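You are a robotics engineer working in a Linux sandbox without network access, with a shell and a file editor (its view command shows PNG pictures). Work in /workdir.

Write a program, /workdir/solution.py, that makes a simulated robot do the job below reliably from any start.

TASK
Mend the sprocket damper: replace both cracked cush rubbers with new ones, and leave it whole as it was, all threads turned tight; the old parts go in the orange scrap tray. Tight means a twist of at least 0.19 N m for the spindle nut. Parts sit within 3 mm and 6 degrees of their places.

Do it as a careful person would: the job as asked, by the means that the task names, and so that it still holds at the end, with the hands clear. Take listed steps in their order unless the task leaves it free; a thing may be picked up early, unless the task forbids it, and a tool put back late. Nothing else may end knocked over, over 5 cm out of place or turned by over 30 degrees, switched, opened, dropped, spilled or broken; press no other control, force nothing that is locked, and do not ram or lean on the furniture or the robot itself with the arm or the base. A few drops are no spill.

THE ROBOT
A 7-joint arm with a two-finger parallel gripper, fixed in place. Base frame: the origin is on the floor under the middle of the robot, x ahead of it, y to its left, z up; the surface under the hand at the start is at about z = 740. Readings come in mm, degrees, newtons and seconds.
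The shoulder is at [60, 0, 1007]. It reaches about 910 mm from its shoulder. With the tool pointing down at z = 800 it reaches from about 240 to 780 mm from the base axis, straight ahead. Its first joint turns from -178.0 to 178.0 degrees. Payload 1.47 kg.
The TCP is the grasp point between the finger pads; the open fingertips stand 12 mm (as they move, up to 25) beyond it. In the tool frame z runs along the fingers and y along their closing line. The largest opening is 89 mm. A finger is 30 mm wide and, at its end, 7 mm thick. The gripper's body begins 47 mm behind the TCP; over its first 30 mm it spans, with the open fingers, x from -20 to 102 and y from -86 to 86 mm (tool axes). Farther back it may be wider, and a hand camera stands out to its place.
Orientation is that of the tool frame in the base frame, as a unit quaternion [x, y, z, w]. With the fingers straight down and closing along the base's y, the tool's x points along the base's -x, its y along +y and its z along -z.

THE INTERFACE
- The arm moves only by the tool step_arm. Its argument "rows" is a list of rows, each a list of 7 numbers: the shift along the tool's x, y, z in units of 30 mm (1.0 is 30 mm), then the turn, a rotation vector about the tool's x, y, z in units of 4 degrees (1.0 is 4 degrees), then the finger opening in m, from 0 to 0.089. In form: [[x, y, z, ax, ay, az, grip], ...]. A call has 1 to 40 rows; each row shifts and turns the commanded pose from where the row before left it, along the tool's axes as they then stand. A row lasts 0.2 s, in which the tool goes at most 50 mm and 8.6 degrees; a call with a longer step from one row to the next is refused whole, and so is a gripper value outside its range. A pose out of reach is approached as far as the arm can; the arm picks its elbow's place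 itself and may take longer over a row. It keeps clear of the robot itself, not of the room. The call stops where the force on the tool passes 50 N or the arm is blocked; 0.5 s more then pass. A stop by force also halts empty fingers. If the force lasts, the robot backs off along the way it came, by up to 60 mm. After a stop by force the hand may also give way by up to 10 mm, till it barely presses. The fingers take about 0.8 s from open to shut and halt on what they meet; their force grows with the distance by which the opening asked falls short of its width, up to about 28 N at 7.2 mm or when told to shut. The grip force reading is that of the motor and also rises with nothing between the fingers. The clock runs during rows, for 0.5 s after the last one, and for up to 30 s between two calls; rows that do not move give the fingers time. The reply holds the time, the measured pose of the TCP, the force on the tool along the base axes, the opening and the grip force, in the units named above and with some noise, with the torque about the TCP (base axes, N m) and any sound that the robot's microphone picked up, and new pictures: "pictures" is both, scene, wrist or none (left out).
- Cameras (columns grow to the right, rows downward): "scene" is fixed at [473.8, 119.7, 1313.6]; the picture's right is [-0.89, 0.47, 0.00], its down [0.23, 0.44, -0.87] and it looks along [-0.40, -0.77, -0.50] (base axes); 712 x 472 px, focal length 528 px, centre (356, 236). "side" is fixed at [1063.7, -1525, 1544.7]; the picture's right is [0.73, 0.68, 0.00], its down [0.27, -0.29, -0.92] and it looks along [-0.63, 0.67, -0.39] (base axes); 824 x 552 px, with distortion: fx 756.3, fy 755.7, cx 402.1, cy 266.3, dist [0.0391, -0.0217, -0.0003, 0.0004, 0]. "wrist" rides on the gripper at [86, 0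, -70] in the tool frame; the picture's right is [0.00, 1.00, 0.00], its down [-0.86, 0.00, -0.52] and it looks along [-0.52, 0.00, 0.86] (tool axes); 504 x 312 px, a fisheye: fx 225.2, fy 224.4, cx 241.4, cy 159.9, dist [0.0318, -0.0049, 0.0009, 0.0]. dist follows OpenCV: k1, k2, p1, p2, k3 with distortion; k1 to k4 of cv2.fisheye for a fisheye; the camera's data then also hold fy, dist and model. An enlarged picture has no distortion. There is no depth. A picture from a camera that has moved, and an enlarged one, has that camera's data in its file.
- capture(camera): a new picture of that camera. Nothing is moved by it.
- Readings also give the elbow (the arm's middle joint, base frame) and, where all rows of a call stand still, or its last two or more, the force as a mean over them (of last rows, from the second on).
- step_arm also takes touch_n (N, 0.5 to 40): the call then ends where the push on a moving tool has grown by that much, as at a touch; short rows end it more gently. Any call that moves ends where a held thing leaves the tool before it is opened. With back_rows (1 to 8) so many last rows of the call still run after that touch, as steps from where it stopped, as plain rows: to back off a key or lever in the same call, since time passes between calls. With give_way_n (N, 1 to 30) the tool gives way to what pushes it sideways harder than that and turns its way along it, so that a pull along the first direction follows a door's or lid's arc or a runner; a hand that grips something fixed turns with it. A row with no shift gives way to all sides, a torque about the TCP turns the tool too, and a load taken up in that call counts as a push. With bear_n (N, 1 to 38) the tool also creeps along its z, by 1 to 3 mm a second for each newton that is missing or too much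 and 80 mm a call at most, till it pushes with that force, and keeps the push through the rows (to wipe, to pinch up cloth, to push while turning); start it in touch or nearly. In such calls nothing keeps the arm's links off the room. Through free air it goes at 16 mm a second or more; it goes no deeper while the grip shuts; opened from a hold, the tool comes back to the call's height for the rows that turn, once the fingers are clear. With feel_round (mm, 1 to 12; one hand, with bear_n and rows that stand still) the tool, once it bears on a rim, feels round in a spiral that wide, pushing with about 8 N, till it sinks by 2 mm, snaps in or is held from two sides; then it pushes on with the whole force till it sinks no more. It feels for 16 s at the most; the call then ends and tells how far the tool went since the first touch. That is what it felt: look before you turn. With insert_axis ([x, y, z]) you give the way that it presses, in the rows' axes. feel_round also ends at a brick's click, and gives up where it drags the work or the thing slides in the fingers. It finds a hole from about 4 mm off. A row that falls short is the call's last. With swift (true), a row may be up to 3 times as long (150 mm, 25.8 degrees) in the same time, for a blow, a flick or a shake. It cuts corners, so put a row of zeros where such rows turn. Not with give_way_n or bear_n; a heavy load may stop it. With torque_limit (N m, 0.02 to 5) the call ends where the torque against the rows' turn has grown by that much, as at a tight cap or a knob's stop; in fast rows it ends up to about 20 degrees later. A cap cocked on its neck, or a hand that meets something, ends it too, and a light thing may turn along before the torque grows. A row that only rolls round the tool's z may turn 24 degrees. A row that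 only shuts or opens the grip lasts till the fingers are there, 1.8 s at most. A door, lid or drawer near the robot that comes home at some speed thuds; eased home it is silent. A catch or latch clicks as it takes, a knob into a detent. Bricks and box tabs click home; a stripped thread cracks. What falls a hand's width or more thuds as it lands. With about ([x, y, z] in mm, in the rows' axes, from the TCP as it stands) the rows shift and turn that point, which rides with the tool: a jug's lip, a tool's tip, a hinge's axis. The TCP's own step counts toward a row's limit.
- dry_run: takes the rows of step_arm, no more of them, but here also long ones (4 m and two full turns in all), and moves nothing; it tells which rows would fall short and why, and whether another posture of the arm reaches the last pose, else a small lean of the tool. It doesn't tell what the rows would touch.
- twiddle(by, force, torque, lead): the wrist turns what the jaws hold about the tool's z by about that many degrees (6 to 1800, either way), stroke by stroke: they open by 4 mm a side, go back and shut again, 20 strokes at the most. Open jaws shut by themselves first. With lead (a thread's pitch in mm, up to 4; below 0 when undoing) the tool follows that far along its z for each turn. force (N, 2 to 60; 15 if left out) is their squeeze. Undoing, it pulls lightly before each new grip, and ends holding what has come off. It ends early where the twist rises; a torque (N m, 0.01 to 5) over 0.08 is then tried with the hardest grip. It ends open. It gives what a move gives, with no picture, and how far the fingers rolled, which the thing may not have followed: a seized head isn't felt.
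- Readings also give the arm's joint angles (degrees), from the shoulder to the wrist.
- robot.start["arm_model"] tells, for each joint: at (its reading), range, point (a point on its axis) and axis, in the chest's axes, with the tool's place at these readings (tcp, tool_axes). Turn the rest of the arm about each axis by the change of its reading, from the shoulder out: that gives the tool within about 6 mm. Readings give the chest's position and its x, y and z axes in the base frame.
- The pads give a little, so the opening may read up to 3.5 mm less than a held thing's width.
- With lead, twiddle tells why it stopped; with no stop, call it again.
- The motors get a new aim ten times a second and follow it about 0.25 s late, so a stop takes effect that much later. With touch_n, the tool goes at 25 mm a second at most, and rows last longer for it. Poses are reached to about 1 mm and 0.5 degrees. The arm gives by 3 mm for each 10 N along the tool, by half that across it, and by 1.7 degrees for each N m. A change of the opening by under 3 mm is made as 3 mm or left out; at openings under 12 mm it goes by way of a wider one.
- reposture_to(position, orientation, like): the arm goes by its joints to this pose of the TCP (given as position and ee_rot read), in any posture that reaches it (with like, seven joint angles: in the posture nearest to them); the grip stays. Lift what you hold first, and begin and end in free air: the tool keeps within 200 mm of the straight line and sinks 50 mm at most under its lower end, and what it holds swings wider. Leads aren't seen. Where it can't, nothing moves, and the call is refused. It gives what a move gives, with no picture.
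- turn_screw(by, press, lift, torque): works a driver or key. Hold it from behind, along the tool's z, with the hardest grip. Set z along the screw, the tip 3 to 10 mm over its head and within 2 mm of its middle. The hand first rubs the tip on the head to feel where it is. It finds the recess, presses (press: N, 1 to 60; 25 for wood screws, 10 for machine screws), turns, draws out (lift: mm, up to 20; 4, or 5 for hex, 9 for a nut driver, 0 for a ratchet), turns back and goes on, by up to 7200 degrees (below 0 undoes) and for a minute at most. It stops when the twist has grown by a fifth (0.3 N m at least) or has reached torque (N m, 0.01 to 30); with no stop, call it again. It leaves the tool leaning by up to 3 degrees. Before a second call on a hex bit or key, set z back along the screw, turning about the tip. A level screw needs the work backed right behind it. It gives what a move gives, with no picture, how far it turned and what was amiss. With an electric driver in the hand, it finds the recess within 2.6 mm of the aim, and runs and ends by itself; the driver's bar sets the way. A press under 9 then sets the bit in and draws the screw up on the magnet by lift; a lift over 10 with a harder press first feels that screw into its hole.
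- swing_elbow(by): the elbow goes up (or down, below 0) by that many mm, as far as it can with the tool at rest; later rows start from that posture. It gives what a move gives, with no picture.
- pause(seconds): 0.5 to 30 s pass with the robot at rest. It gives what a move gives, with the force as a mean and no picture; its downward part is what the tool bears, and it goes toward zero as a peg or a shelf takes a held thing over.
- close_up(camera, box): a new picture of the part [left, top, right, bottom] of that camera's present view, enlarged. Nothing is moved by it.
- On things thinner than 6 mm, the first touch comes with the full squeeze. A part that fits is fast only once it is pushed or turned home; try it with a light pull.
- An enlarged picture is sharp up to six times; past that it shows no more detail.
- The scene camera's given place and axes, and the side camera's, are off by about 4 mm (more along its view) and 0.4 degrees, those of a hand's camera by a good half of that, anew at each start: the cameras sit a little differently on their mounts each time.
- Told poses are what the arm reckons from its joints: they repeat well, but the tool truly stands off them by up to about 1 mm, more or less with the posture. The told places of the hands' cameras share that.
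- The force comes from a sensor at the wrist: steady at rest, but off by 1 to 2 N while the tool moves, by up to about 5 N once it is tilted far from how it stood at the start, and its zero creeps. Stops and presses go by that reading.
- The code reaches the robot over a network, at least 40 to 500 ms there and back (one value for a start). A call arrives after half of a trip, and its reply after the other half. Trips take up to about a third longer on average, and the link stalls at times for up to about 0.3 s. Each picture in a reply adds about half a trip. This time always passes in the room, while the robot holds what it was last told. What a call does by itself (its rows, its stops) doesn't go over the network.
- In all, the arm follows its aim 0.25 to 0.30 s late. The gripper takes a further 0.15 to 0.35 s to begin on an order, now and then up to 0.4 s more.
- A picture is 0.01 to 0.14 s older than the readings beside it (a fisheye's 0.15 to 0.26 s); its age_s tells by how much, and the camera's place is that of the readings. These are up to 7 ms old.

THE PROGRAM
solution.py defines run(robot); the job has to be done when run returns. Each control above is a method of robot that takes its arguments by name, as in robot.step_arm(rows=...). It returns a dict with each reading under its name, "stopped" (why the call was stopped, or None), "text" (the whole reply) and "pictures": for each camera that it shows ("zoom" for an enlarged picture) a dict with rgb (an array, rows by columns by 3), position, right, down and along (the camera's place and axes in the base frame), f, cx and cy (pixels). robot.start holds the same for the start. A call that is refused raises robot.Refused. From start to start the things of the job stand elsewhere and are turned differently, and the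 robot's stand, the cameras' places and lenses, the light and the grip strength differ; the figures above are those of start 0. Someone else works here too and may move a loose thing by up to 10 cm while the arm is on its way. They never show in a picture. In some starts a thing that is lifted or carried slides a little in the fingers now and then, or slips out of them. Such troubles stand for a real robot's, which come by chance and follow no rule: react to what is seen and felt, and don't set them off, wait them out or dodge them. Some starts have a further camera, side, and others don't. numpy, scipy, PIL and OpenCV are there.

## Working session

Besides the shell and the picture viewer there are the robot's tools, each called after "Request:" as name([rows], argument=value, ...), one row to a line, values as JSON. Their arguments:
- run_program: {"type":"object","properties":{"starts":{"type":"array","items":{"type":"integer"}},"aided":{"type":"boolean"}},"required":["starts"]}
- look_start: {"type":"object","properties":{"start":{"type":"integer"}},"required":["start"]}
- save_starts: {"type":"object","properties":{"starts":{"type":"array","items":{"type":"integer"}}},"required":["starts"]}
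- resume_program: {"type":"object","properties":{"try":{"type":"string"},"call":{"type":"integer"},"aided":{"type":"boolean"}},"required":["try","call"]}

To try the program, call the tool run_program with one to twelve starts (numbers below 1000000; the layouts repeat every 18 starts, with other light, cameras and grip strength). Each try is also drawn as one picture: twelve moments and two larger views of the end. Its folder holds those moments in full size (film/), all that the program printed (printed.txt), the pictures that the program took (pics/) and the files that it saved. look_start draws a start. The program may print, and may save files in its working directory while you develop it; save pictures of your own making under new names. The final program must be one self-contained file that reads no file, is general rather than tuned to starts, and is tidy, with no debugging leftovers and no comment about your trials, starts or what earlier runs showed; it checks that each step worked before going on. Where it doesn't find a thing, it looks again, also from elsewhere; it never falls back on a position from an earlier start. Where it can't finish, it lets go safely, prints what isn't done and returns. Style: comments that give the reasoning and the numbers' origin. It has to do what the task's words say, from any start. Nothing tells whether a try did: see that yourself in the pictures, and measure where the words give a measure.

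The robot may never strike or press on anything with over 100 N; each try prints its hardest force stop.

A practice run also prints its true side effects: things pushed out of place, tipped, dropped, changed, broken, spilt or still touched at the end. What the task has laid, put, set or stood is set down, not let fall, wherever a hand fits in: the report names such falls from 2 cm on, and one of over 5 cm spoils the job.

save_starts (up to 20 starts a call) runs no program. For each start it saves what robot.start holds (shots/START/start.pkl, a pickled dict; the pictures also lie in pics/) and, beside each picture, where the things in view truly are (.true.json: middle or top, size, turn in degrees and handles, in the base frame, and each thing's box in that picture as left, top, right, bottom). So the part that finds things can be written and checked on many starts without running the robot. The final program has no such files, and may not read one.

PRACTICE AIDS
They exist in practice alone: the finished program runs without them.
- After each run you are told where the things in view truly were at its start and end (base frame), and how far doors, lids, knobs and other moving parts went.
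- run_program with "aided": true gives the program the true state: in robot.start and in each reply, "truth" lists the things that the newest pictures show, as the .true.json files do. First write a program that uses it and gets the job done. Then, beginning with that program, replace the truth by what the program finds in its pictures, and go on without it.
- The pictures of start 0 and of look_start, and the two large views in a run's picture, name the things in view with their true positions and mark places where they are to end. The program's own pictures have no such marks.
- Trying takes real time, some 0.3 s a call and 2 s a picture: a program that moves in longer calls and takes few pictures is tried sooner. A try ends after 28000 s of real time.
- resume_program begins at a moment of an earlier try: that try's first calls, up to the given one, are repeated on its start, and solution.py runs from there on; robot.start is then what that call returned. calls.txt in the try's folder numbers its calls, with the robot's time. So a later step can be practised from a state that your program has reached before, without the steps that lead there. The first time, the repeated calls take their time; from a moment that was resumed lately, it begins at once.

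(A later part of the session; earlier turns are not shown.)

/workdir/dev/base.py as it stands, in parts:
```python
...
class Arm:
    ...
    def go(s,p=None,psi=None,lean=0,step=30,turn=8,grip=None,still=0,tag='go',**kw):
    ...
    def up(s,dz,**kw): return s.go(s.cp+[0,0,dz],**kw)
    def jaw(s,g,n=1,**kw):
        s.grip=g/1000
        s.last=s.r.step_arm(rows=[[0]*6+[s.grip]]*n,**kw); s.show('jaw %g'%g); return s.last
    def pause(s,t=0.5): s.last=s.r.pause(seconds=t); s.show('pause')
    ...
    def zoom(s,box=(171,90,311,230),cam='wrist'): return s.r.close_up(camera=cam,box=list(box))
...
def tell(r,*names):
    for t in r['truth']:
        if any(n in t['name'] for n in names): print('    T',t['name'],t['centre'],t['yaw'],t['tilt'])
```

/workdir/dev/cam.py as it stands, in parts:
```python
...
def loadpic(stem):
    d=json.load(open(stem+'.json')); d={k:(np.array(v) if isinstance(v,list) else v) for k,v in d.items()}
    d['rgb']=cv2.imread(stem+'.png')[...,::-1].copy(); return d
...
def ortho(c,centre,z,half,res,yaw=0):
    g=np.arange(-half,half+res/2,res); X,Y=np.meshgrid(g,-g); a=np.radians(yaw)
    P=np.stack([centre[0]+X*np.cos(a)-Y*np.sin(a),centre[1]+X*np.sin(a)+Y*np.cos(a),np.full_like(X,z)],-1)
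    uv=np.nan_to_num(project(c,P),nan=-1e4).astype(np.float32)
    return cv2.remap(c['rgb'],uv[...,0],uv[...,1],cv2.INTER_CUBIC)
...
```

View /workdir/pics/m1.png

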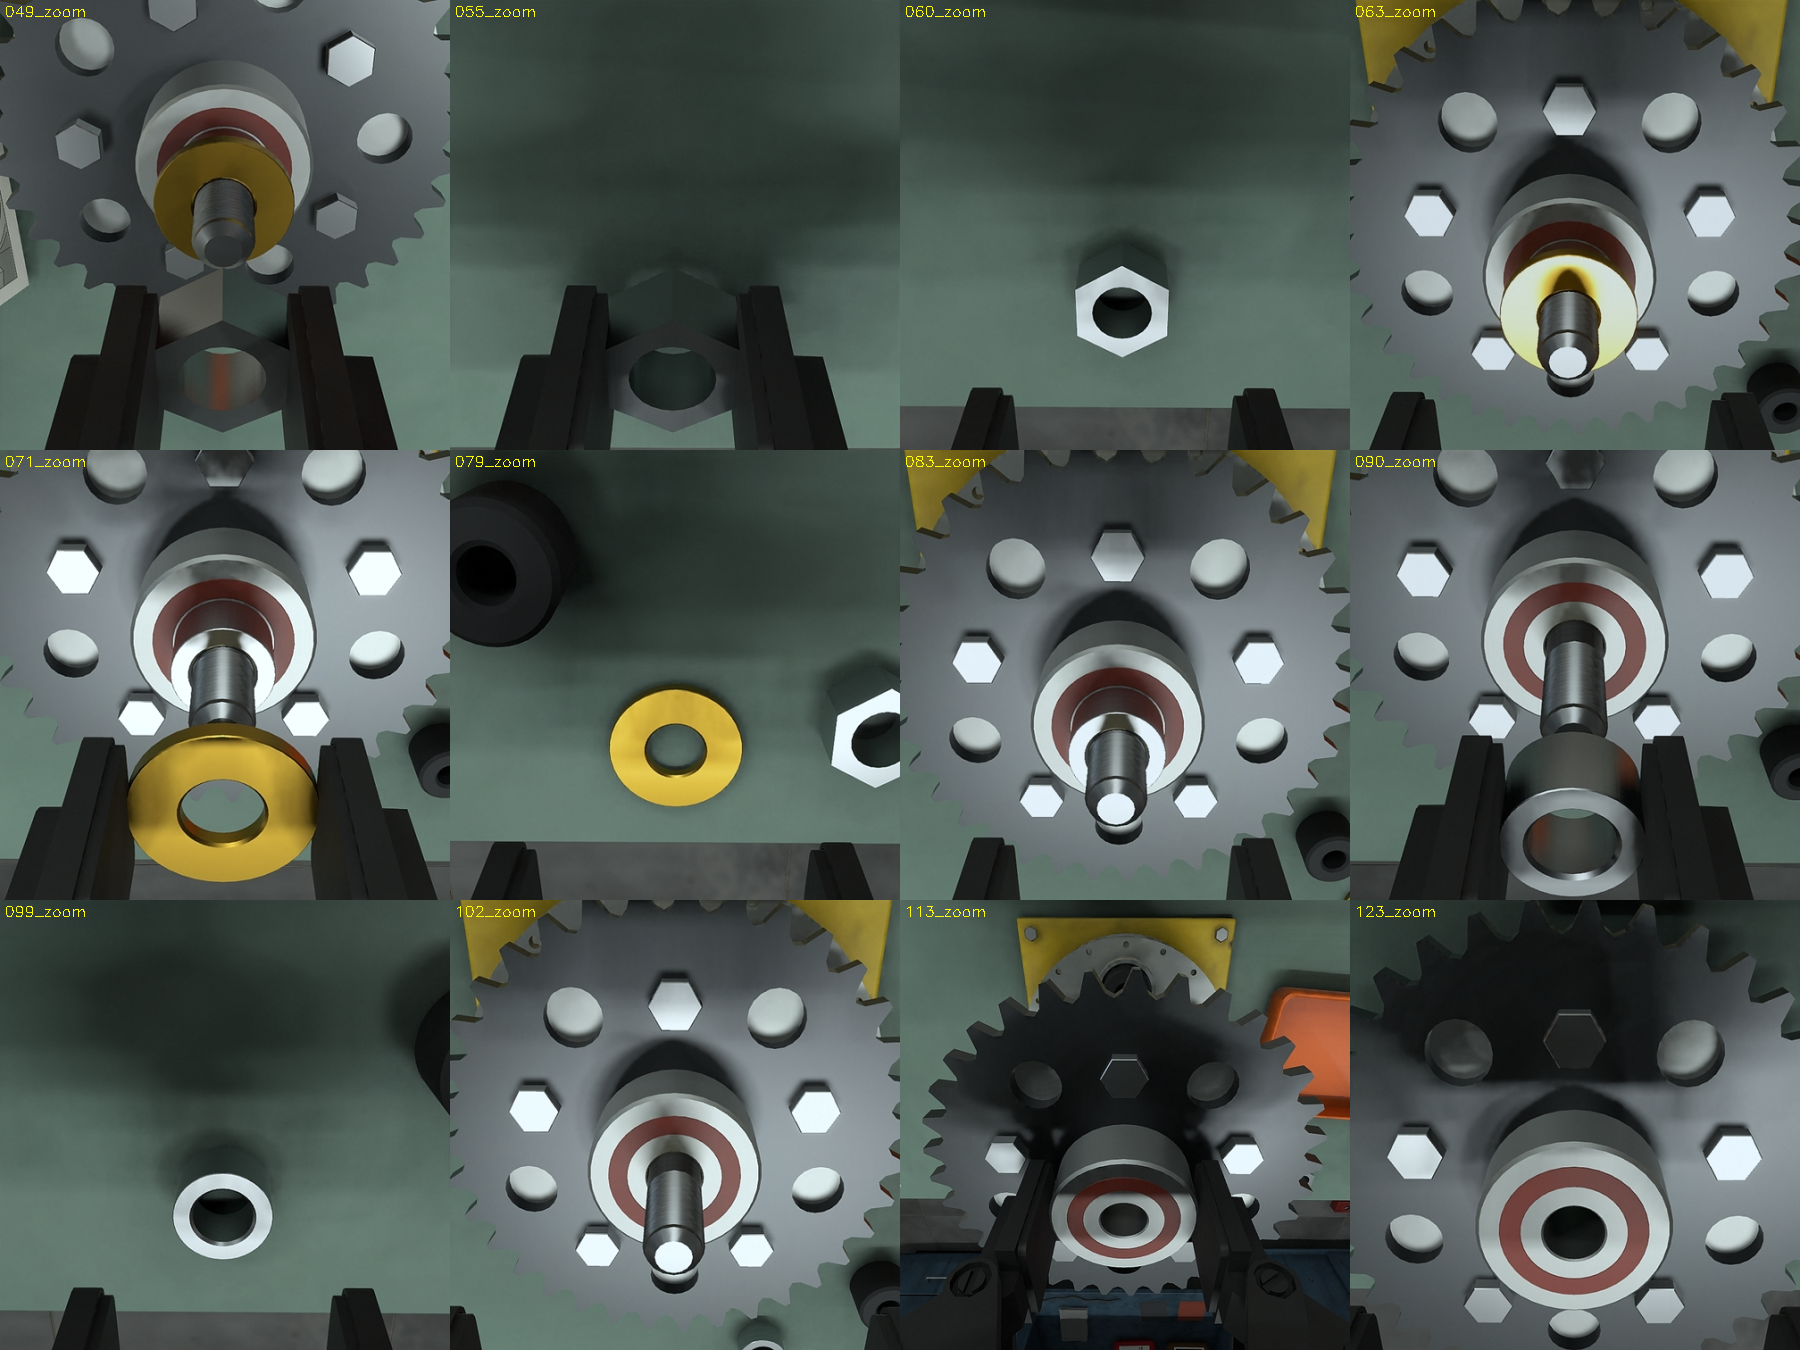

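View /workdir/pics/m2.png

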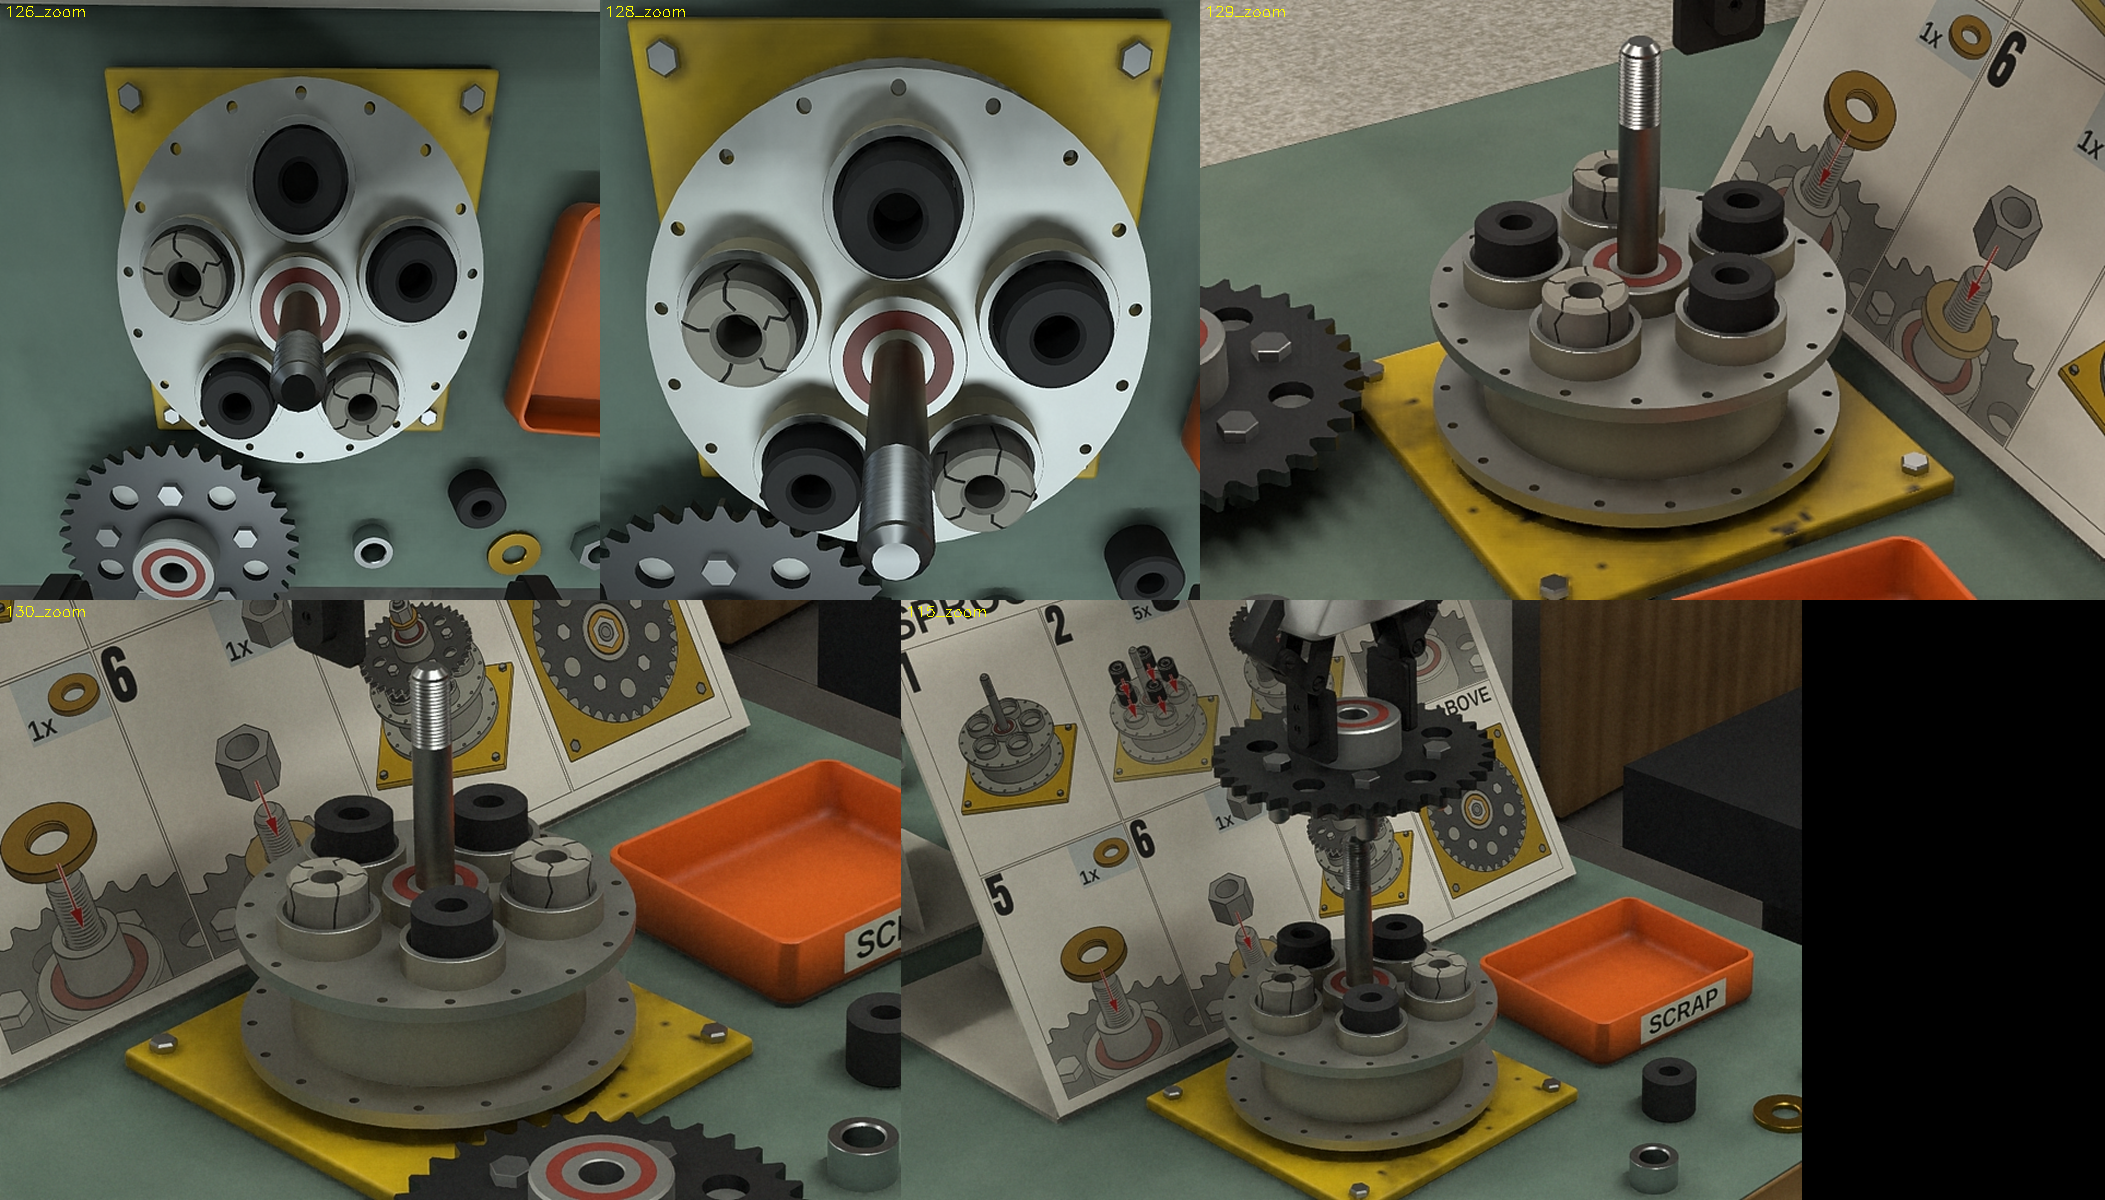

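```bash
cd /workdir && tail -3 runs/007_start0/calls.txt; cat > dev/e5.py <<'E'
def run(robot):
    a=Arm(robot)
    H=np.array([65.1,-579.9])
    def T(*n): tell(robot.capture(camera='wrist'),*n)
    def put(xy,zb,psi,op,name,f=2):
        a.go([*xy,a.cp[2]],psi); a.go([*xy,zb+20]); 
        a.go([*xy,zb-8],step=1.5,touch_n=f,tag='touch'); a.jaw(op); a.up(60); T(name)
    def cup(ang): return H+44*np.array([np.cos(np.radians(ang)),np.sin(np.radians(ang))])
    for ang,tr in((-108,(89,-420)),(36,(89,-370))):
        c=cup(ang)
        a.go([*a.cp[:2],960]); a.go([*c,960],ang,grip=40); a.go([*c,870],step=15); a.zoom()
        a.go([*c,845],step=2,touch_n=3); a.jaw(0); a.pause(); a.zoom()
        robot.close_up(camera='side',box=[290,220,430,390])
        a.up(4,step=1); a.up(4,step=1); a.up(12,step=2); a.go([*c,960],step=15); a.zoom(); T('cracked')
        put(tr,783,180,40,'cracked')
    for ang,src in((-108,(193,-469)),(36,(205,-296))):
        c=cup(ang)
        a.go([*a.cp[:2],960]); a.go([*src,960],180,grip=50); a.go([*src,830]); a.zoom((171,60,311,200)); a.go([*src,778.8],step=8); a.jaw(0); a.pause(); a.zoom()
        a.go([*src,960]); a.zoom(); a.go([*c,960],ang); a.go([*c,870],step=15); a.zoom()
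        a.go([*c,835],step=1.5,touch_n=4,tag='touch'); a.pause(); 
        a.go([*c,835],step=1,touch_n=15,tag='touch'); a.pause(); 
        a.jaw(40); a.go([*c,960],step=15); T('black')
    C=np.array([222,-655.])
    a.go([*C,960],180,grip=70); a.go([*C,830]); a.go([*C,799.5],step=5); a.jaw(0); a.go([*C,983],step=15); a.go([*H,983]); a.zoom((121,40,361,280))
    a.go([*H,950],step=5); a.go([*H,865],step=2,touch_n=5,tag='touch'); a.pause(); T('carrier')
    a.go([*H,865],step=1,touch_n=10,tag='touch'); a.pause(); T('carrier'); a.jaw(70); a.go([*H,960]); T('carrier')
    for nm,src,zg,op,zt in (('spacer',(235,-530.5),767.8,40,893.8),('washer',(245,-430.5),765,50,907)):
        a.go([*src,960],grip=op); a.go([*src,800]); a.go([*src,zg],step=5); a.jaw(0); a.pause(); a.go([*src,960]); a.zoom(); T(nm)
        a.go([*H,960]); a.go([*H,zt+45],step=5); a.go([*H,zt-6],step=2,touch_n=3,tag='touch'); a.pause(); a.jaw(op); a.go([*H,960]); T(nm)
    src=(235,-380.5)
    a.go([*src,960],grip=40); a.go([*src,800]); a.go([*src,768],step=5); a.jaw(0); a.pause(); a.go([*src,960]); a.zoom(); T('nut')
    a.go([*H,960]); a.go([*H,940],step=5); a.go([*H,910],step=1,touch_n=3,tag='touch'); a.pause(); T('nut'); a.zoom()
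E
cat dev/base.py dev/e5.py > solution.py
```

```text
111 320.1 s close_up
112 320.1 s close_up
113 320.2 s close_up
```

Request:
resume_program(try="007_start0", call=110, aided=true)

```text
start 0: the program ran to its end; ended at 542 s after 144 calls; force stops 0; side effects: w spindle nut is still touched; picture: runs/008_start0/film.png
truly, at the start (base frame, mm): black cush rubber middle [193.0, -469.0, 753.0], turned -89.0 degrees; black cush rubber middle [100.0, -606.0, 819.0], turned 90.0 degrees; black cush rubber middle [205.0, -296.0, 753.0], turned -70.0 degrees; black cush rubber middle [51.0, -538.0, 819.0], turned 90.0 degrees; sprocket carrier middle [65.0, -580.0, 840.0], turned 90.0 degrees; wheel spacer middle [65.0, -580.0, 874.0], turned 90.0 degrees; spindle washer middle [65.0, -580.0, 884.0], turned 90.0 degrees; spindle nut middle [65.0, -580.0, 893.0], turned 90.0 degrees; cracked cush rubber middle [51.0, -622.0, 819.0], turned 90.0 degrees; cracked cush rubber middle [100.0, -554.0, 819.0], turned 90.0 degrees; w scrap top [89.0, -394.0, 744.0], turned 86.0 degrees; orange scrap tray middle [89.0, -394.0, 755.0], turned 86.0 degrees; sprocket damper leaflet middle [-136.0, -497.0, 873.0], turned 90.0 degrees
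truly, at the end (base frame, mm): black cush rubber middle [51.0, -622.0, 828.0], turned -17.0 degrees; black cush rubber middle [100.0, -606.0, 819.0], turned 90.0 degrees; black cush rubber middle [101.0, -555.0, 828.0], turned 145.0 degrees; black cush rubber middle [51.0, -538.0, 819.0], turned 90.0 degrees; sprocket carrier middle [65.0, -580.0, 849.0], turned 90.0 degrees; wheel spacer middle [245.0, -551.0, 748.0], turned 99.0 degrees; spindle washer middle [65.0, -580.0, 877.0], turned 92.0 degrees; spindle nut middle [65.0, -580.0, 911.0], turned 90.0 degrees; cracked cush rubber middle [89.0, -422.0, 757.0], turned 18.0 degrees; cracked cush rubber middle [88.0, -372.0, 757.0], turned -126.0 degrees; w scrap top [89.0, -394.0, 744.0], turned 86.0 degrees; sprocket damper leaflet middle [-136.0, -497.0, 873.0], turned 90.0 degrees; orange scrap tray middle [89.0, -394.0, 755.0], turned 86.0 degrees
5, -579.7, 952.1] e [0.4 0.2 0.1] er [-0.2 -0.2 -0. ] psi 179.8 F [0.0, 0.3, 0.6] T [-0.05, -0.03, 0.0] gap 36.0 27.9 q7 75.3 stop 
touch t 519.1 p [65.1, -579.8, 927.0] e [0.  0.1 0. ] er [-0.1 -0.2 -0. ] psi 179.8 F [0.0, 0.2, 0.7] T [-0.04, -0.03, 0.0] gap 36.0 27.5 q7 74.4 stop stopped in row 14: the force on the tool
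pause t 520.1 p [65.0, -579.9, 927.5] e [-0.1  0.   0.5] er [-0.2 -0.2 -0. ] psi 179.8 F [0.0, 0.3, 0.8] T [-0.03, -0.02, 0.01] gap 36.0 28.3 q7 74.4 stop 
jaw 50 t 521.3 p [65.0, -580.0, 927.5] e [-0.1 -0.1  0.5] er [-0.2 -0.2 -0. ] psi 179.8 F [0.0, 0.3, 1.0] T [-0.05, -0.02, 0.01] gap 49.6 0.1 q7 74.4 stop 
go t 522.3 p [64.5, -579.8, 960.1] e [-0.6  0.1  0.1] er [-0.2 -0.2 -0. ] psi 179.8 F [0.0, -0.1, 0.9] T [0.0, -0.02, 0.0] gap 49.6 0.0 q7 75.5 stop 
    T spindle washer [65.0, -580.0, 877.0] 92.0 1
go t 524.8 p [235.3, -380.6, 960.8] e [ 0.3 -0.1  0.8] er [-0.2 -0.1 -0. ] psi 179.8 F [-0.1, 0.4, 0.9] T [-0.05, -0.04, 0.0] gap 39.6 0.0 q7 123.7 stop 
go t 526.5 p [234.5, -380.6, 799.4] e [-0.5 -0.1 -0.6] er [-0.1 -0.1 -0. ] psi 179.8 F [0.1, 0.3, 0.9] T [-0.06, 0.01, 0.01] gap 39.6 0.1 q7 104.7 stop 
go t 528.5 p [235.4, -380.9, 768.2] e [ 0.4 -0.4  0.2] er [-0.2 -0.2 -0. ] psi 179.8 F [0.1, 0.1, 0.8] T [-0.02, 0.0, 0.0] gap 39.6 0.0 q7 98.5 stop 
jaw 0 t 529.7 p [235.4, -380.9, 768.1] e [ 0.4 -0.4  0.1] er [-0.2 -0.2 -0. ] psi 179.8 F [0.2, 0.1, 1.0] T [-0.02, 0.0, 0.0] gap 24.0 28.2 q7 98.5 stop 
pause t 530.8 p [235.4, -380.9, 768.1] e [ 0.4 -0.4  0.1] er [-0.2 -0.2 -0. ] psi 179.8 F [0.2, 0.0, 0.9] T [-0.02, -0.01, 0.0] gap 24.0 28.3 q7 98.5 stop 
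go t 533.5 p [234.8, -380.7, 959.1] e [-0.2 -0.2 -0.9] er [-0.2 -0.1 -0. ] psi 179.8 F [0.1, 0.2, 0.3] T [-0.03, -0.01, 0.0] gap 24.0 27.9 q7 123.6 stop 
    T spindle nut [234.0, -381.0, 938.0] 90.0 0
go t 536.9 p [64.9, -579.5, 960.0] e [-0.2  0.4  0. ] er [-0.2 -0.2 -0. ] psi 179.8 F [0.0, 0.0, 0.3] T [-0.02, -0.01, 0.0] gap 24.0 28.3 q7 74.9 stop 
go t 538.2 p [65.4, -580.0, 940.0] e [ 0.3 -0.1  0. ] er [-0.2 -0.2 -0. ] psi 179.8 F [0.2, 0.1, 0.7] T [-0.03, 0.01, 0.01] gap 24.0 27.8 q7 74.3 stop 
touch t 541.2 p [65.5, -579.8, 931.0] e [0.4 0.1 0. ] er [-0.2 -0.2 -0. ] psi 179.8 F [0.1, 0.2, 0.4] T [-0.03, -0.01, 0.0] gap 24.0 27.8 q7 74.0 stop stopped in row 12: the force on the tool
pause t 542.2 p [65.5, -579.8, 931.3] e [0.4 0.1 0.3] er [-0.2 -0.2 -0. ] psi 179.8 F [0.1, 0.4, 0.5] T [-0.02, -0.01, 0.0] gap 24.0 28.3 q7 74.0 stop 
    T spindle nut [65.0, -580.0, 911.0] 90.0 0
```

```bash
cd /workdir && R=$(ls -d runs/* | tail -1); cat $R/printed.txt | sed 's/ er \[[^]]*\]//; s/ stop $//' | cut -c1-170; ls $R/pics | grep png | tr '\n' ' '; tail -2 $R/calls.txt
```

```text
go t 320.8 p [64.6, -579.2, 958.8] e [ 0.1 -0.2 -1.2] psi -179.8 F [-0.2, 0.2, 0.6] T [-0.04, -0.01, -0.01] gap 88.8 0.1 q7 83.6
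go t 323.2 p [51.9, -622.6, 959.7] e [ 0.4 -0.9 -0.3] psi -108.0 F [0.1, 0.5, 0.5] T [-0.07, 0.0, 0.0] gap 40.0 0.0 q7 13.6
go t 325.0 p [51.7, -622.3, 869.2] e [ 0.2 -0.6 -0.8] psi -108.2 F [-0.2, 0.3, 0.7] T [-0.06, -0.03, 0.0] gap 40.0 0.1 q7 12.8
go t 328.2 p [51.5, -622.3, 844.7] e [-0.  -0.6 -0.3] psi -108.2 F [0.0, 0.2, 0.6] T [-0.04, -0.02, 0.0] gap 40.0 0.1 q7 12.4
jaw 0 t 329.4 p [51.3, -622.2, 844.7] e [-0.2 -0.5 -0.3] psi -108.2 F [-0.6, 0.6, 0.7] T [-0.05, -0.02, 0.05] gap 26.4 27.8 q7 12.5
pause t 330.5 p [51.3, -622.2, 844.7] e [-0.2 -0.5 -0.3] psi -108.2 F [-0.8, 0.9, 0.9] T [0.0, -0.04, -0.03] gap 26.4 27.4 q7 12.5
go t 332.0 p [51.3, -621.6, 846.3] e [-0.2  0.1 -2.7] psi -108.2 F [-0.1, 0.1, -5.2] T [-0.03, 0.0, 0.01] gap 26.4 28.3 q7 12.4
go t 333.4 p [51.5, -622.2, 852.9] e [-0.  -0.5 -0.1] psi -108.2 F [0.2, 0.2, -2.1] T [-0.02, -0.01, 0.0] gap 26.4 27.6 q7 12.5
go t 335.2 p [51.5, -622.0, 865.3] e [-0.  -0.3  0.3] psi -108.2 F [-0.1, 0.2, 0.3] T [-0.03, -0.02, 0.0] gap 26.4 28.0 q7 12.6
go t 337.2 p [51.7, -622.5, 960.0] e [ 0.2 -0.8  0. ] psi -108.2 F [0.0, 0.2, 0.4] T [-0.05, 0.0, 0.0] gap 26.4 28.4 q7 13.3
    T cracked cush rubber [52.0, -622.0, 934.0] 90.0 0
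    T cracked cush rubber [100.0, -554.0, 819.0] 90.0 0
go t 340.0 p [89.8, -420.6, 959.5] e [ 0.8 -0.6 -0.5] psi 179.7 F [0.1, 0.4, 0.3] T [-0.07, 0.0, -0.01] gap 26.4 27.9 q7 97.3
go t 341.8 p [88.0, -420.7, 802.2] e [-1.  -0.7 -0.8] psi 179.7 F [0.1, 0.2, 0.6] T [-0.03, 0.01, 0.01] gap 26.4 27.5 q7 90.5
touch t 345.4 p [88.7, -420.9, 782.9] e [-0.3 -0.9  0. ] psi 179.8 F [-0.1, -0.1, 0.8] T [-0.03, -0.02, 0.0] gap 26.4 28.6 q7 90.1 stop stopped in row 15: the force on th
jaw 40 t 346.6 p [88.7, -420.8, 782.8] e [-0.3 -0.8 -0.1] psi 179.8 F [0.0, 0.4, 0.7] T [-0.01, -0.03, 0.0] gap 40.4 0.2 q7 90.1
go t 347.6 p [89.0, -420.1, 843.1] e [ 0.  -0.1  0.2] psi 179.8 F [-0.2, 0.2, 0.5] T [-0.04, -0.05, 0.0] gap 40.4 0.0 q7 93.7
    T cracked cush rubber [89.0, -422.0, 757.0] 18.0 0
    T cracked cush rubber [100.0, -554.0, 819.0] 90.0 0
go t 349.0 p [89.5, -420.5, 960.3] e [ 0.5 -0.5  0.3] psi 179.8 F [-0.2, 0.0, 0.5] T [-0.01, -0.05, 0.01] gap 40.4 0.0 q7 96.9
go t 355.0 p [100.9, -554.9, 960.4] e [ 0.2 -0.9  0.4] psi 36.0 F [-0.1, 0.3, 0.6] T [-0.06, -0.02, 0.01] gap 40.4 0.0 q7 -124.1
go t 356.8 p [100.5, -554.9, 869.7] e [-0.2 -0.9 -0.3] psi 35.9 F [-0.2, 0.1, 0.3] T [-0.02, -0.04, 0.01] gap 40.4 0.2 q7 -125.0
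go t 360.1 p [100.6, -554.7, 844.8] e [-0.1 -0.7 -0.2] psi 35.9 F [0.1, 0.2, 0.7] T [-0.05, 0.01, 0.01] gap 40.4 0.0 q7 -125.3
jaw 0 t 361.5 p [100.3, -554.1, 846.2] e [-0.4 -0.1  1.2] psi 35.9 F [-1.2, 2.0, 0.7] T [-0.04, -0.02, 0.08] gap 26.4 28.1 q7 -125.3
pause t 362.5 p [100.3, -554.2, 846.2] e [-0.4 -0.2  1.2] psi 35.9 F [-1.6, 3.1, 1.6] T [-0.08, -0.05, 0.01] gap 26.4 28.4 q7 -125.3
go t 364.1 p [100.4, -554.1, 846.2] e [-0.3 -0.1 -2.8] psi 35.9 F [-2.6, -0.5, -5.8] T [-0.05, 0.02, 0.05] gap 26.4 27.4 q7 -125.2
go t 365.4 p [100.4, -553.8, 847.1] e [-0.3  0.2 -5.9] psi 35.9 F [-2.4, -2.4, -11.3] T [-0.15, 0.04, 0.0] gap 26.4 28.1 q7 -125.1
go t 367.4 p [100.3, -554.6, 865.5] e [-0.4 -0.6  0.5] psi 35.9 F [-0.2, 0.3, 0.1] T [-0.04, -0.05, 0.0] gap 26.8 28.2 q7 -125.1
go t 369.4 p [101.3, -554.2, 960.4] e [ 0.6 -0.2  0.4] psi 35.9 F [-0.2, 0.3, 0.2] T [-0.05, -0.04, 0.0] gap 26.8 27.9 q7 -124.0
    T cracked cush rubber [89.0, -422.0, 757.0] 18.0 0
    T cracked cush rubber [101.0, -555.0, 933.0] 90.0 2
go t 375.5 p [88.9, -370.1, 960.3] e [-0.1 -0.1  0.3] psi 179.9 F [0.1, 0.4, -0.3] T [-0.06, -0.02, 0.01] gap 26.8 28.3 q7 97.5
go t 377.3 p [88.8, -370.8, 803.3] e [-0.2 -0.8  0.3] psi -179.9 F [-0.3, -0.2, 0.5] T [0.01, -0.06, 0.0] gap 26.8 28.0 q7 94.9
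touch t 380.7 p [88.5, -370.8, 784.6] e [-0.5 -0.8  0. ] psi 180.0 F [0.0, 0.1, 0.4] T [-0.04, -0.03, 0.0] gap 26.8 27.8 q7 93.9 stop stopped in row 14: the force on the 
jaw 40 t 381.9 p [88.5, -370.8, 784.6] e [-0.5 -0.8  0. ] psi 180.0 F [-0.2, 0.2, 0.5] T [-0.05, -0.04, 0.0] gap 39.6 0.1 q7 93.9
go t 382.9 p [88.3, -370.5, 845.0] e [-0.7 -0.5  0.4] psi -180.0 F [-0.1, 0.2, 1.0] T [-0.05, -0.04, 0.0] gap 39.6 0.0 q7 96.4
    T cracked cush rubber [89.0, -422.0, 757.0] 18.0 0
    T cracked cush rubber [88.0, -372.0, 757.0] -126.0 0
go t 384.3 p [89.1, -370.1, 959.7] e [ 0.1 -0.1 -0.3] psi 180.0 F [-0.3, 0.3, 0.3] T [-0.05, -0.07, 0.0] gap 39.6 0.0 q7 98.2
go t 386.1 p [193.3, -469.7, 959.5] e [ 0.3 -0.7 -0.5] psi 180.0 F [0.2, 0.2, 0.7] T [-0.05, 0.01, 0.0] gap 49.6 0.0 q7 105.5
go t 387.6 p [192.6, -470.1, 829.4] e [-0.4 -1.1 -0.6] psi 180.0 F [-0.4, 0.6, 0.4] T [-0.1, -0.09, 0.0] gap 49.6 0.0 q7 103.8
go t 389.7 p [192.6, -469.8, 778.6] e [-0.4 -0.8 -0.2] psi 180.0 F [0.1, 0.6, 0.7] T [-0.09, 0.0, 0.01] gap 49.6 0.1 q7 103.7
jaw 0 t 391.1 p [192.6, -469.7, 778.9] e [-0.4 -0.7  0.1] psi 180.0 F [0.2, 0.7, 1.2] T [-0.09, 0.0, 0.0] gap 26.8 28.0 q7 103.7
pause t 392.1 p [192.6, -469.7, 778.9] e [-0.4 -0.7  0.1] psi 180.0 F [0.2, 0.7, 1.3] T [-0.09, 0.01, 0.01] gap 26.8 27.8 q7 103.7
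go t 394.2 p [192.9, -469.0, 959.5] e [-0.1  0.  -0.5] psi 180.0 F [-0.4, 0.4, 0.2] T [-0.06, -0.08, 0.0] gap 26.8 27.9 q7 105.5
go t 396.6 p [51.4, -622.1, 960.4] e [-0.1 -0.4  0.4] psi -108.1 F [0.3, 0.1, 0.5] T [-0.03, 0.01, 0.0] gap 26.8 27.8 q7 16.0
go t 398.4 p [51.5, -623.2, 870.1] e [-0.  -1.5  0.1] psi -108.2 F [-0.3, 0.1, 0.9] T [-0.02, -0.05, 0.0] gap 26.8 27.8 q7 15.6
touch t 401.8 p [51.4, -622.8, 854.4] e [-0.1 -1.1  0. ] psi -108.2 F [0.0, -0.2, 1.3] T [-0.06, -0.01, 0.01] gap 26.8 28.1 q7 15.5 stop stopped in row 14: the force on t
pause t 402.9 p [51.4, -622.8, 854.4] e [-0.1 -1.1  0. ] psi -108.2 F [-0.1, -0.2, 1.0] T [-0.04, -0.02, 0.0] gap 26.8 28.2 q7 15.5
touch t 405.4 p [51.5, -622.6, 854.3] e [-0.  -0.9  0. ] psi -108.2 F [-0.1, 0.7, 1.6] T [-0.03, -0.03, -0.01] gap 26.8 27.9 q7 15.4 stop stopped in row 10: the force on 
pause t 406.5 p [51.5, -622.6, 854.3] e [-0.  -0.9  0. ] psi -108.2 F [-0.1, 0.6, 1.1] T [0.0, -0.03, -0.01] gap 26.8 27.8 q7 15.4
jaw 40 t 407.9 p [51.5, -622.6, 854.3] e [-0.  -0.9  0. ] psi -108.2 F [-0.1, 0.2, 0.8] T [-0.03, -0.04, 0.0] gap 39.6 0.1 q7 15.4
go t 410.1 p [51.1, -622.5, 960.0] e [-0.4 -0.8  0. ] psi -108.2 F [0.1, 0.1, 0.5] T [-0.03, 0.0, 0.0] gap 39.6 0.0 q7 15.5
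    T black cush rubber [21.0, -580.0, 819.0] 90.0 0
    T black cush rubber [51.0, -623.0, 828.0] -17.0 0
    T black cush rubber [100.0, -606.0, 819.0] 90.0 0
    T black cush rubber [205.0, -296.0, 753.0] -70.0 0
    T black cush rubber [51.0, -538.0, 819.0] 90.0 0
go t 410.9 p [51.1, -622.5, 959.7] e [-0.4 -0.8 -0.3] psi -108.2 F [0.0, 0.1, 0.6] T [-0.03, -0.01, 0.0] gap 39.6 0.0 q7 15.5
go t 414.1 p [205.5, -296.4, 959.1] e [ 0.5 -0.4 -0.9] psi 179.9 F [-0.3, 0.5, 0.8] T [-0.08, -0.05, 0.01] gap 49.6 0.1 q7 113.6
go t 415.7 p [205.3, -296.6, 828.5] e [ 0.3 -0.6 -1.5] psi 179.9 F [-0.5, 0.1, 0.8] T [-0.02, -0.09, 0.01] gap 49.6 0.0 q7 114.5
go t 417.7 p [204.8, -297.2, 777.4] e [-0.2 -1.2 -1.4] psi 179.9 F [0.0, 0.2, 0.7] T [-0.04, -0.02, 0.0] gap 49.6 0.0 q7 115.9
jaw 0 t 418.9 p [205.1, -297.0, 777.6] e [ 0.1 -1.  -1.2] psi 179.9 F [0.0, 0.1, 0.7] T [-0.05, -0.01, 0.0] gap 26.0 27.4 q7 115.9
pause t 420.0 p [205.1, -297.0, 777.6] e [ 0.1 -1.  -1.2] psi 179.9 F [-0.1, 0.0, 0.7] T [-0.03, -0.01, 0.0] gap 26.0 28.3 q7 115.9
go t 422.0 p [205.4, -296.6, 960.0] e [ 0.4 -0.6  0. ] psi 179.9 F [0.1, 0.1, 0.5] T [-0.03, 0.01, -0.01] gap 26.0 28.2 q7 113.3
go t 428.1 p [101.1, -554.4, 959.1] e [ 0.4 -0.4 -0.9] psi 35.7 F [0.0, 0.0, 0.2] T [-0.01, -0.02, -0.01] gap 26.0 28.2 q7 -124.8
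go t 429.9 p [100.8, -555.2, 869.5] e [ 0.1 -1.2 -0.5] psi 35.7 F [0.1, 0.2, 0.5] T [-0.05, 0.0, 0.0] gap 26.0 28.2 q7 -126.0
touch t 433.4 p [100.3, -555.6, 853.0] e [-0.4 -1.6  0. ] psi 35.7 F [-0.2, 0.0, 0.8] T [-0.08, -0.05, 0.02] gap 26.0 28.4 q7 -126.4 stop stopped in row 14: the force on 
pause t 434.6 p [100.3, -555.6, 853.0] e [-0.4 -1.6  0. ] psi 35.7 F [-0.1, 0.2, 0.7] T [-0.03, -0.03, 0.01] gap 26.0 27.5 q7 -126.4
touch t 437.1 p [100.5, -555.5, 852.8] e [-0.2 -1.5  0. ] psi 35.6 F [-0.3, 0.2, 1.1] T [-0.07, -0.04, 0.01] gap 26.0 28.2 q7 -126.3 stop stopped in row 10: the force on 
pause t 438.1 p [100.5, -555.5, 852.8] e [-0.2 -1.5  0. ] psi 35.7 F [-0.1, 0.3, 0.7] T [-0.07, -0.04, 0.0] gap 26.0 27.2 q7 -126.4
jaw 40 t 439.3 p [100.4, -555.5, 852.8] e [-0.3 -1.5  0. ] psi 35.9 F [-0.3, 0.4, 0.6] T [-0.07, -0.05, 0.0] gap 40.0 0.1 q7 -126.6
go t 441.5 p [101.1, -554.6, 959.4] e [ 0.4 -0.6 -0.6] psi 35.9 F [-0.3, 0.2, 0.2] T [-0.04, -0.06, 0.01] gap 40.0 0.1 q7 -124.9
    T black cush rubber [21.0, -580.0, 819.0] 90.0 0
    T black cush rubber [51.0, -623.0, 828.0] -17.0 0
    T black cush rubber [100.0, -606.0, 819.0] 90.0 0
    T black cush rubber [101.0, -555.0, 828.0] 145.0 1
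    T black cush rubber [51.0, -538.0, 819.0] 90.0 0
go t 447.6 p [221.5, -655.8, 959.2] e [-0.5 -0.8 -0.8] psi 179.8 F [0.0, 0.8, 0.9] T [-0.11, -0.02, 0.0] gap 70.0 0.1 q7 93.0
go t 449.2 p [221.2, -656.7, 830.0] e [-0.8 -1.7  0. ] psi 179.8 F [-0.5, 0.2, 1.0] T [-0.04, -0.1, 0.01] gap 70.0 0.0 q7 89.1
go t 451.1 p [221.5, -656.3, 798.5] e [-0.5 -1.3 -1. ] psi 179.8 F [-0.1, 0.2, 0.8] T [-0.03, -0.03, 0.0] gap 70.0 0.0 q7 88.6
jaw 0 t 453.1 p [221.1, -656.3, 798.2] e [-0.9 -1.3 -1.3] psi 179.8 F [0.1, 0.1, 0.7] T [-0.17, -0.06, -0.01] gap 50.0 27.8 q7 88.4
go t 456.4 p [221.9, -656.0, 981.9] e [-0.1 -1.  -1.1] psi 179.8 F [-0.2, 0.1, -5.5] T [-0.03, -0.04, 0.0] gap 50.0 28.0 q7 94.3
go t 458.4 p [64.7, -581.5, 981.9] e [-0.4 -1.6 -1.1] psi 179.8 F [-0.6, 0.1, -5.8] T [-0.02, -0.09, 0.0] gap 50.0 27.8 q7 76.4
go t 460.4 p [64.7, -580.6, 949.2] e [-0.4 -0.7 -0.8] psi 179.8 F [-0.2, 0.1, -5.7] T [-0.02, -0.05, 0.01] gap 50.0 27.8 q7 75.5
touch t 461.9 p [64.4, -580.1, 944.5] e [-0.7 -0.2  0. ] psi 179.8 F [-0.6, 1.3, -6.3] T [0.01, -0.03, -0.01] gap 50.0 28.0 q7 75.4 stop stopped in row 5: the force on th
pause t 463.0 p [64.3, -580.1, 945.0] e [-0.8 -0.2  0.5] psi 179.8 F [-0.8, 1.8, -6.5] T [0.05, -0.04, 0.0] gap 50.0 27.9 q7 75.4
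    T sprocket carrier [65.0, -581.0, 910.0] 90.0 0
touch t 477.5 p [64.3, -579.9, 884.4] e [-0.8  0.   0. ] psi 179.9 F [-0.6, 1.4, -5.0] T [0.0, -0.05, 0.02] gap 50.0 27.8 q7 73.4 stop stopped in row 27: the force on the
pause t 478.6 p [64.2, -580.0, 884.3] e [-0.9 -0.1 -0.1] psi 179.8 F [-1.0, 5.4, -3.9] T [0.04, -0.09, 0.03] gap 50.0 28.0 q7 73.4
    T sprocket carrier [65.0, -581.0, 849.0] 90.0 0
jaw 70 t 480.3 p [64.2, -580.1, 884.6] e [-0.9 -0.2  0.2] psi 179.8 F [-0.3, 0.3, 0.8] T [-0.04, -0.08, 0.0] gap 69.6 0.0 q7 73.4
go t 481.4 p [64.5, -580.9, 961.0] e [-0.6 -1.   1. ] psi 179.8 F [-0.5, 0.2, 0.5] T [-0.03, -0.1, 0.0] gap 69.6 0.0 q7 76.1
    T sprocket carrier [65.0, -580.0, 849.0] 90.0 1
go t 484.1 p [233.6, -532.3, 959.3] e [-1.4 -1.8 -0.7] psi 179.8 F [0.0, 0.2, 0.6] T [-0.02, -0.02, 0.0] gap 39.6 0.0 q7 95.6
go t 486.7 p [234.4, -531.9, 799.0] e [-0.6 -1.4 -1. ] psi 179.8 F [-0.2, 0.0, 0.8] T [-0.01, -0.04, 0.0] gap 39.6 0.1 q7 88.6
go t 488.6 p [234.2, -531.9, 767.4] e [-0.8 -1.4 -0.4] psi 179.8 F [-0.3, 0.1, 0.9] T [-0.01, -0.05, 0.01] gap 39.6 0.2 q7 87.0
jaw 0 t 490.0 p [234.1, -531.9, 767.3] e [-0.9 -1.4 -0.5] psi 179.8 F [-0.2, 0.0, 1.1] T [-0.01, -0.04, 0.01] gap 26.0 28.6 q7 87.0
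pause t 491.1 p [234.1, -531.9, 767.3] e [-0.9 -1.4 -0.5] psi 179.8 F [-0.3, -0.1, 1.1] T [0.0, -0.06, 0.01] gap 26.0 27.9 q7 87.0
go t 492.5 p [234.7, -531.5, 880.9] e [0. 0. 0.] psi 179.8 F [-0.2, 0.2, 0.7] T [-0.02, -0.05, 0.01] gap 0.0 22.4 q7 92.6 stop stopped in row 5: the held thing left th
   >> joints allow a turn about the tool's z of: [100.0, -290.0] | stopped in row 5: the held thing left the tool; the commanded pose is now the measured one
    T wheel spacer [245.0, -551.0, 748.0] 99.0 0
go t 494.6 p [65.8, -580.0, 959.7] e [ 0.7 -0.1 -0.3] psi 179.9 F [0.1, 0.1, 0.9] T [-0.03, 0.0, 0.0] gap 0.0 22.9 q7 76.2
go t 496.2 p [65.1, -580.1, 938.7] e [ 0.  -0.2 -0.1] psi 179.8 F [-0.1, 0.2, 0.9] T [-0.04, -0.03, 0.0] gap 0.0 22.2 q7 75.3
touch t 498.0 p [65.0, -579.9, 930.3] e [-0.1  0.   0. ] psi 179.8 F [0.1, 0.3, 1.3] T [0.0, -0.02, 0.0] gap 0.0 22.5 q7 75.0 stop stopped in row 7: the force on the tool
pause t 499.1 p [64.9, -580.0, 930.3] e [-0.2 -0.1  0. ] psi 179.8 F [0.0, 0.0, 1.0] T [0.0, -0.03, 0.0] gap 0.0 22.5 q7 75.0
jaw 40 t 500.5 p [64.9, -580.0, 930.2] e [-0.2 -0.1 -0.1] psi 179.8 F [0.0, 0.2, 1.1] T [-0.04, -0.02, 0.0] gap 40.0 0.0 q7 75.0
go t 501.4 p [65.4, -579.9, 960.3] e [0.3 0.  0.3] psi 179.8 F [-0.3, 0.3, 0.6] T [-0.06, -0.06, -0.01] gap 40.0 0.0 q7 76.1
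    T wheel spacer [245.0, -551.0, 748.0] 99.0 0
go t 503.7 p [244.7, -429.8, 960.0] e [-0.3  0.7  0. ] psi 179.8 F [0.0, 0.0, 1.0] T [0.0, -0.02, 0.0] gap 50.0 0.0 q7 113.5
go t 505.4 p [244.5, -430.2, 799.2] e [-0.5  0.3 -0.8] psi 179.8 F [-0.3, -0.3, 0.9] T [0.03, -0.05, 0.01] gap 50.0 0.1 q7 97.6
go t 507.4 p [245.1, -430.1, 764.7] e [ 0.1  0.4 -0.3] psi 179.8 F [-0.1, -0.2, 0.9] T [0.02, -0.03, 0.0] gap 50.0 0.0 q7 93.6
jaw 0 t 509.2 p [245.3, -430.3, 764.5] e [ 0.3  0.2 -0.5] psi 179.8 F [0.0, 0.2, 0.8] T [-0.04, 0.0, 0.0] gap 36.0 27.9 q7 93.6
pause t 510.2 p [245.3, -430.3, 764.5] e [ 0.3  0.2 -0.5] psi 179.8 F [0.0, 0.2, 0.9] T [-0.03, -0.01, 0.01] gap 36.0 27.5 q7 93.6
go t 512.2 p [244.6, -429.6, 959.7] e [-0.4  0.9 -0.3] psi 179.8 F [0.0, 0.4, 0.3] T [-0.06, -0.03, 0.01] gap 36.0 27.8 q7 113.4
    T spindle washer [244.0, -431.0, 937.0] 90.0 0
go t 514.7 p [65.1, -579.7, 959.6] e [ 0.   0.2 -0.4] psi 179.8 F [-0.4, 0.4, 0.8] T [-0.07, -0.07, 0.0] gap 36.0 27.3 q7 75.5
go t 515.7 p [65.5, -579.7, 952.1] e [0.4 0.2 0.1] psi 179.8 F [0.0, 0.3, 0.6] T [-0.05, -0.03, 0.0] gap 36.0 27.9 q7 75.3
touch t 519.1 p [65.1, -579.8, 927.0] e [0.  0.1 0. ] psi 179.8 F [0.0, 0.2, 0.7] T [-0.04, -0.03, 0.0] gap 36.0 27.5 q7 74.4 stop stopped in row 14: the force on the too
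pause t 520.1 p [65.0, -579.9, 927.5] e [-0.1  0.   0.5] psi 179.8 F [0.0, 0.3, 0.8] T [-0.03, -0.02, 0.01] gap 36.0 28.3 q7 74.4
jaw 50 t 521.3 p [65.0, -580.0, 927.5] e [-0.1 -0.1  0.5] psi 179.8 F [0.0, 0.3, 1.0] T [-0.05, -0.02, 0.01] gap 49.6 0.1 q7 74.4
go t 522.3 p [64.5, -579.8, 960.1] e [-0.6  0.1  0.1] psi 179.8 F [0.0, -0.1, 0.9] T [0.0, -0.02, 0.0] gap 49.6 0.0 q7 75.5
    T spindle washer [65.0, -580.0, 877.0] 92.0 1
go t 524.8 p [235.3, -380.6, 960.8] e [ 0.3 -0.1  0.8] psi 179.8 F [-0.1, 0.4, 0.9] T [-0.05, -0.04, 0.0] gap 39.6 0.0 q7 123.7
go t 526.5 p [234.5, -380.6, 799.4] e [-0.5 -0.1 -0.6] psi 179.8 F [0.1, 0.3, 0.9] T [-0.06, 0.01, 0.01] gap 39.6 0.1 q7 104.7
go t 528.5 p [235.4, -380.9, 768.2] e [ 0.4 -0.4  0.2] psi 179.8 F [0.1, 0.1, 0.8] T [-0.02, 0.0, 0.0] gap 39.6 0.0 q7 98.5
jaw 0 t 529.7 p [235.4, -380.9, 768.1] e [ 0.4 -0.4  0.1] psi 179.8 F [0.2, 0.1, 1.0] T [-0.02, 0.0, 0.0] gap 24.0 28.2 q7 98.5
pause t 530.8 p [235.4, -380.9, 768.1] e [ 0.4 -0.4  0.1] psi 179.8 F [0.2, 0.0, 0.9] T [-0.02, -0.01, 0.0] gap 24.0 28.3 q7 98.5
go t 533.5 p [234.8, -380.7, 959.1] e [-0.2 -0.2 -0.9] psi 179.8 F [0.1, 0.2, 0.3] T [-0.03, -0.01, 0.0] gap 24.0 27.9 q7 123.6
    T spindle nut [234.0, -381.0, 938.0] 90.0 0
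go t 536.9 p [64.9, -579.5, 960.0] e [-0.2  0.4  0. ] psi 179.8 F [0.0, 0.0, 0.3] T [-0.02, -0.01, 0.0] gap 24.0 28.3 q7 74.9
go t 538.2 p [65.4, -580.0, 940.0] e [ 0.3 -0.1  0. ] psi 179.8 F [0.2, 0.1, 0.7] T [-0.03, 0.01, 0.01] gap 24.0 27.8 q7 74.3
touch t 541.2 p [65.5, -579.8, 931.0] e [0.4 0.1 0. ] psi 179.8 F [0.1, 0.2, 0.4] T [-0.03, -0.01, 0.0] gap 24.0 27.8 q7 74.0 stop stopped in row 12: the force on the too
pause t 542.2 p [65.5, -579.8, 931.3] e [0.4 0.1 0.3] psi 179.8 F [0.1, 0.4, 0.5] T [-0.02, -0.01, 0.0] gap 24.0 28.3 q7 74.0
    T spindle nut [65.0, -580.0, 911.0] 90.0 0
134_zoom.png 138_zoom.png 139_zoom.png 145_zoom.png 146_wrist.png 152_wrist.png 157_zoom.png 161_zoom.png 162_zoom.png 167_zoom.png 168_wrist.png 175_wrist.png 179_zoom.png 183_zoom.png 185_zoom.png 189_zoom.png 196_wrist.png 200_zoom.png 205_zoom.png 207_zoom.png 210_zoom.png 218_wrist.png 225_zoom.png 229_wrist.png 234_wrist.png 237_wrist.png 244_zoom.png 245_wrist.png 253_wrist.png 260_zoom.png 261_wrist.png 268_wrist.png 276_zoom.png 277_wrist.png 282_wrist.png 283_zoom.png 253 542.3 s capture
254 542.4 s close_up
```

```bash
cd /workdir && cat > dev/meas.py <<'E'
import sys; sys.path.insert(0,'dev')
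from cam import *
P='runs/007_start0/pics/'
items=[('060_zoom',(235,-380.5),755,22),('079_zoom',(245,-430.5),744,22),('099_zoom',(235,-530.5),756,22),('123_zoom',(222,-655),792,30),
('128_zoom',(21,-580),832,30),('128_zoom',(21,-580),818,30),('128_zoom',(65,-580),906,12),('126_zoom',(65,-580),806,90),('123_zoom',(222,-655),772,80),('102_zoom',(65,-580),850,80),('102_zoom',(65,-580),866,30),('128_zoom',(65,-580),818,30)]
ims=[]
for n,c,z,h in items:
    im=ortho(loadpic(P+n),c,z,h,h/240)[:480,:480,::-1].copy()
    im=(255*(im/255.)**0.7).astype(np.uint8)
    st=5 if h<40 else 10
    for k in range(-int(h//st)*st,h+1,st):
        u=int(240+k*240/h); cv2.line(im,(u,236),(u,244),(0,0,255),1); cv2.line(im,(236,u),(244,u),(0,0,255),1)
    cv2.putText(im,f'{n} z{z} tick {st}',(4,16),0,.5,(0,255,255)); ims.append(im)
cv2.imwrite('pics/m1.png',np.vstack([np.hstack(ims[k:k+4]) for k in range(0,12,4)]))
E
python3 dev/meas.py; grep -n "" runs/008_start0/calls.txt | sed -n '160,172p'; head -3 runs/008_start0/calls.txt
```

```text
160:160 392.2 s close_up
161:161 394.2 s step_arm
162:162 394.2 s close_up
163:163 396.6 s step_arm
164:164 398.4 s step_arm
165:165 398.5 s close_up
166:166 401.8 s step_arm
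167:167 402.9 s pause
168:168 405.4 s step_arm
169:169 406.5 s pause
170:170 407.9 s step_arm
171:171 410.1 s step_arm
172:172 410.1 s capture
1 3.2 s step_arm
2 4.2 s pause
3 5.8 s pause
```

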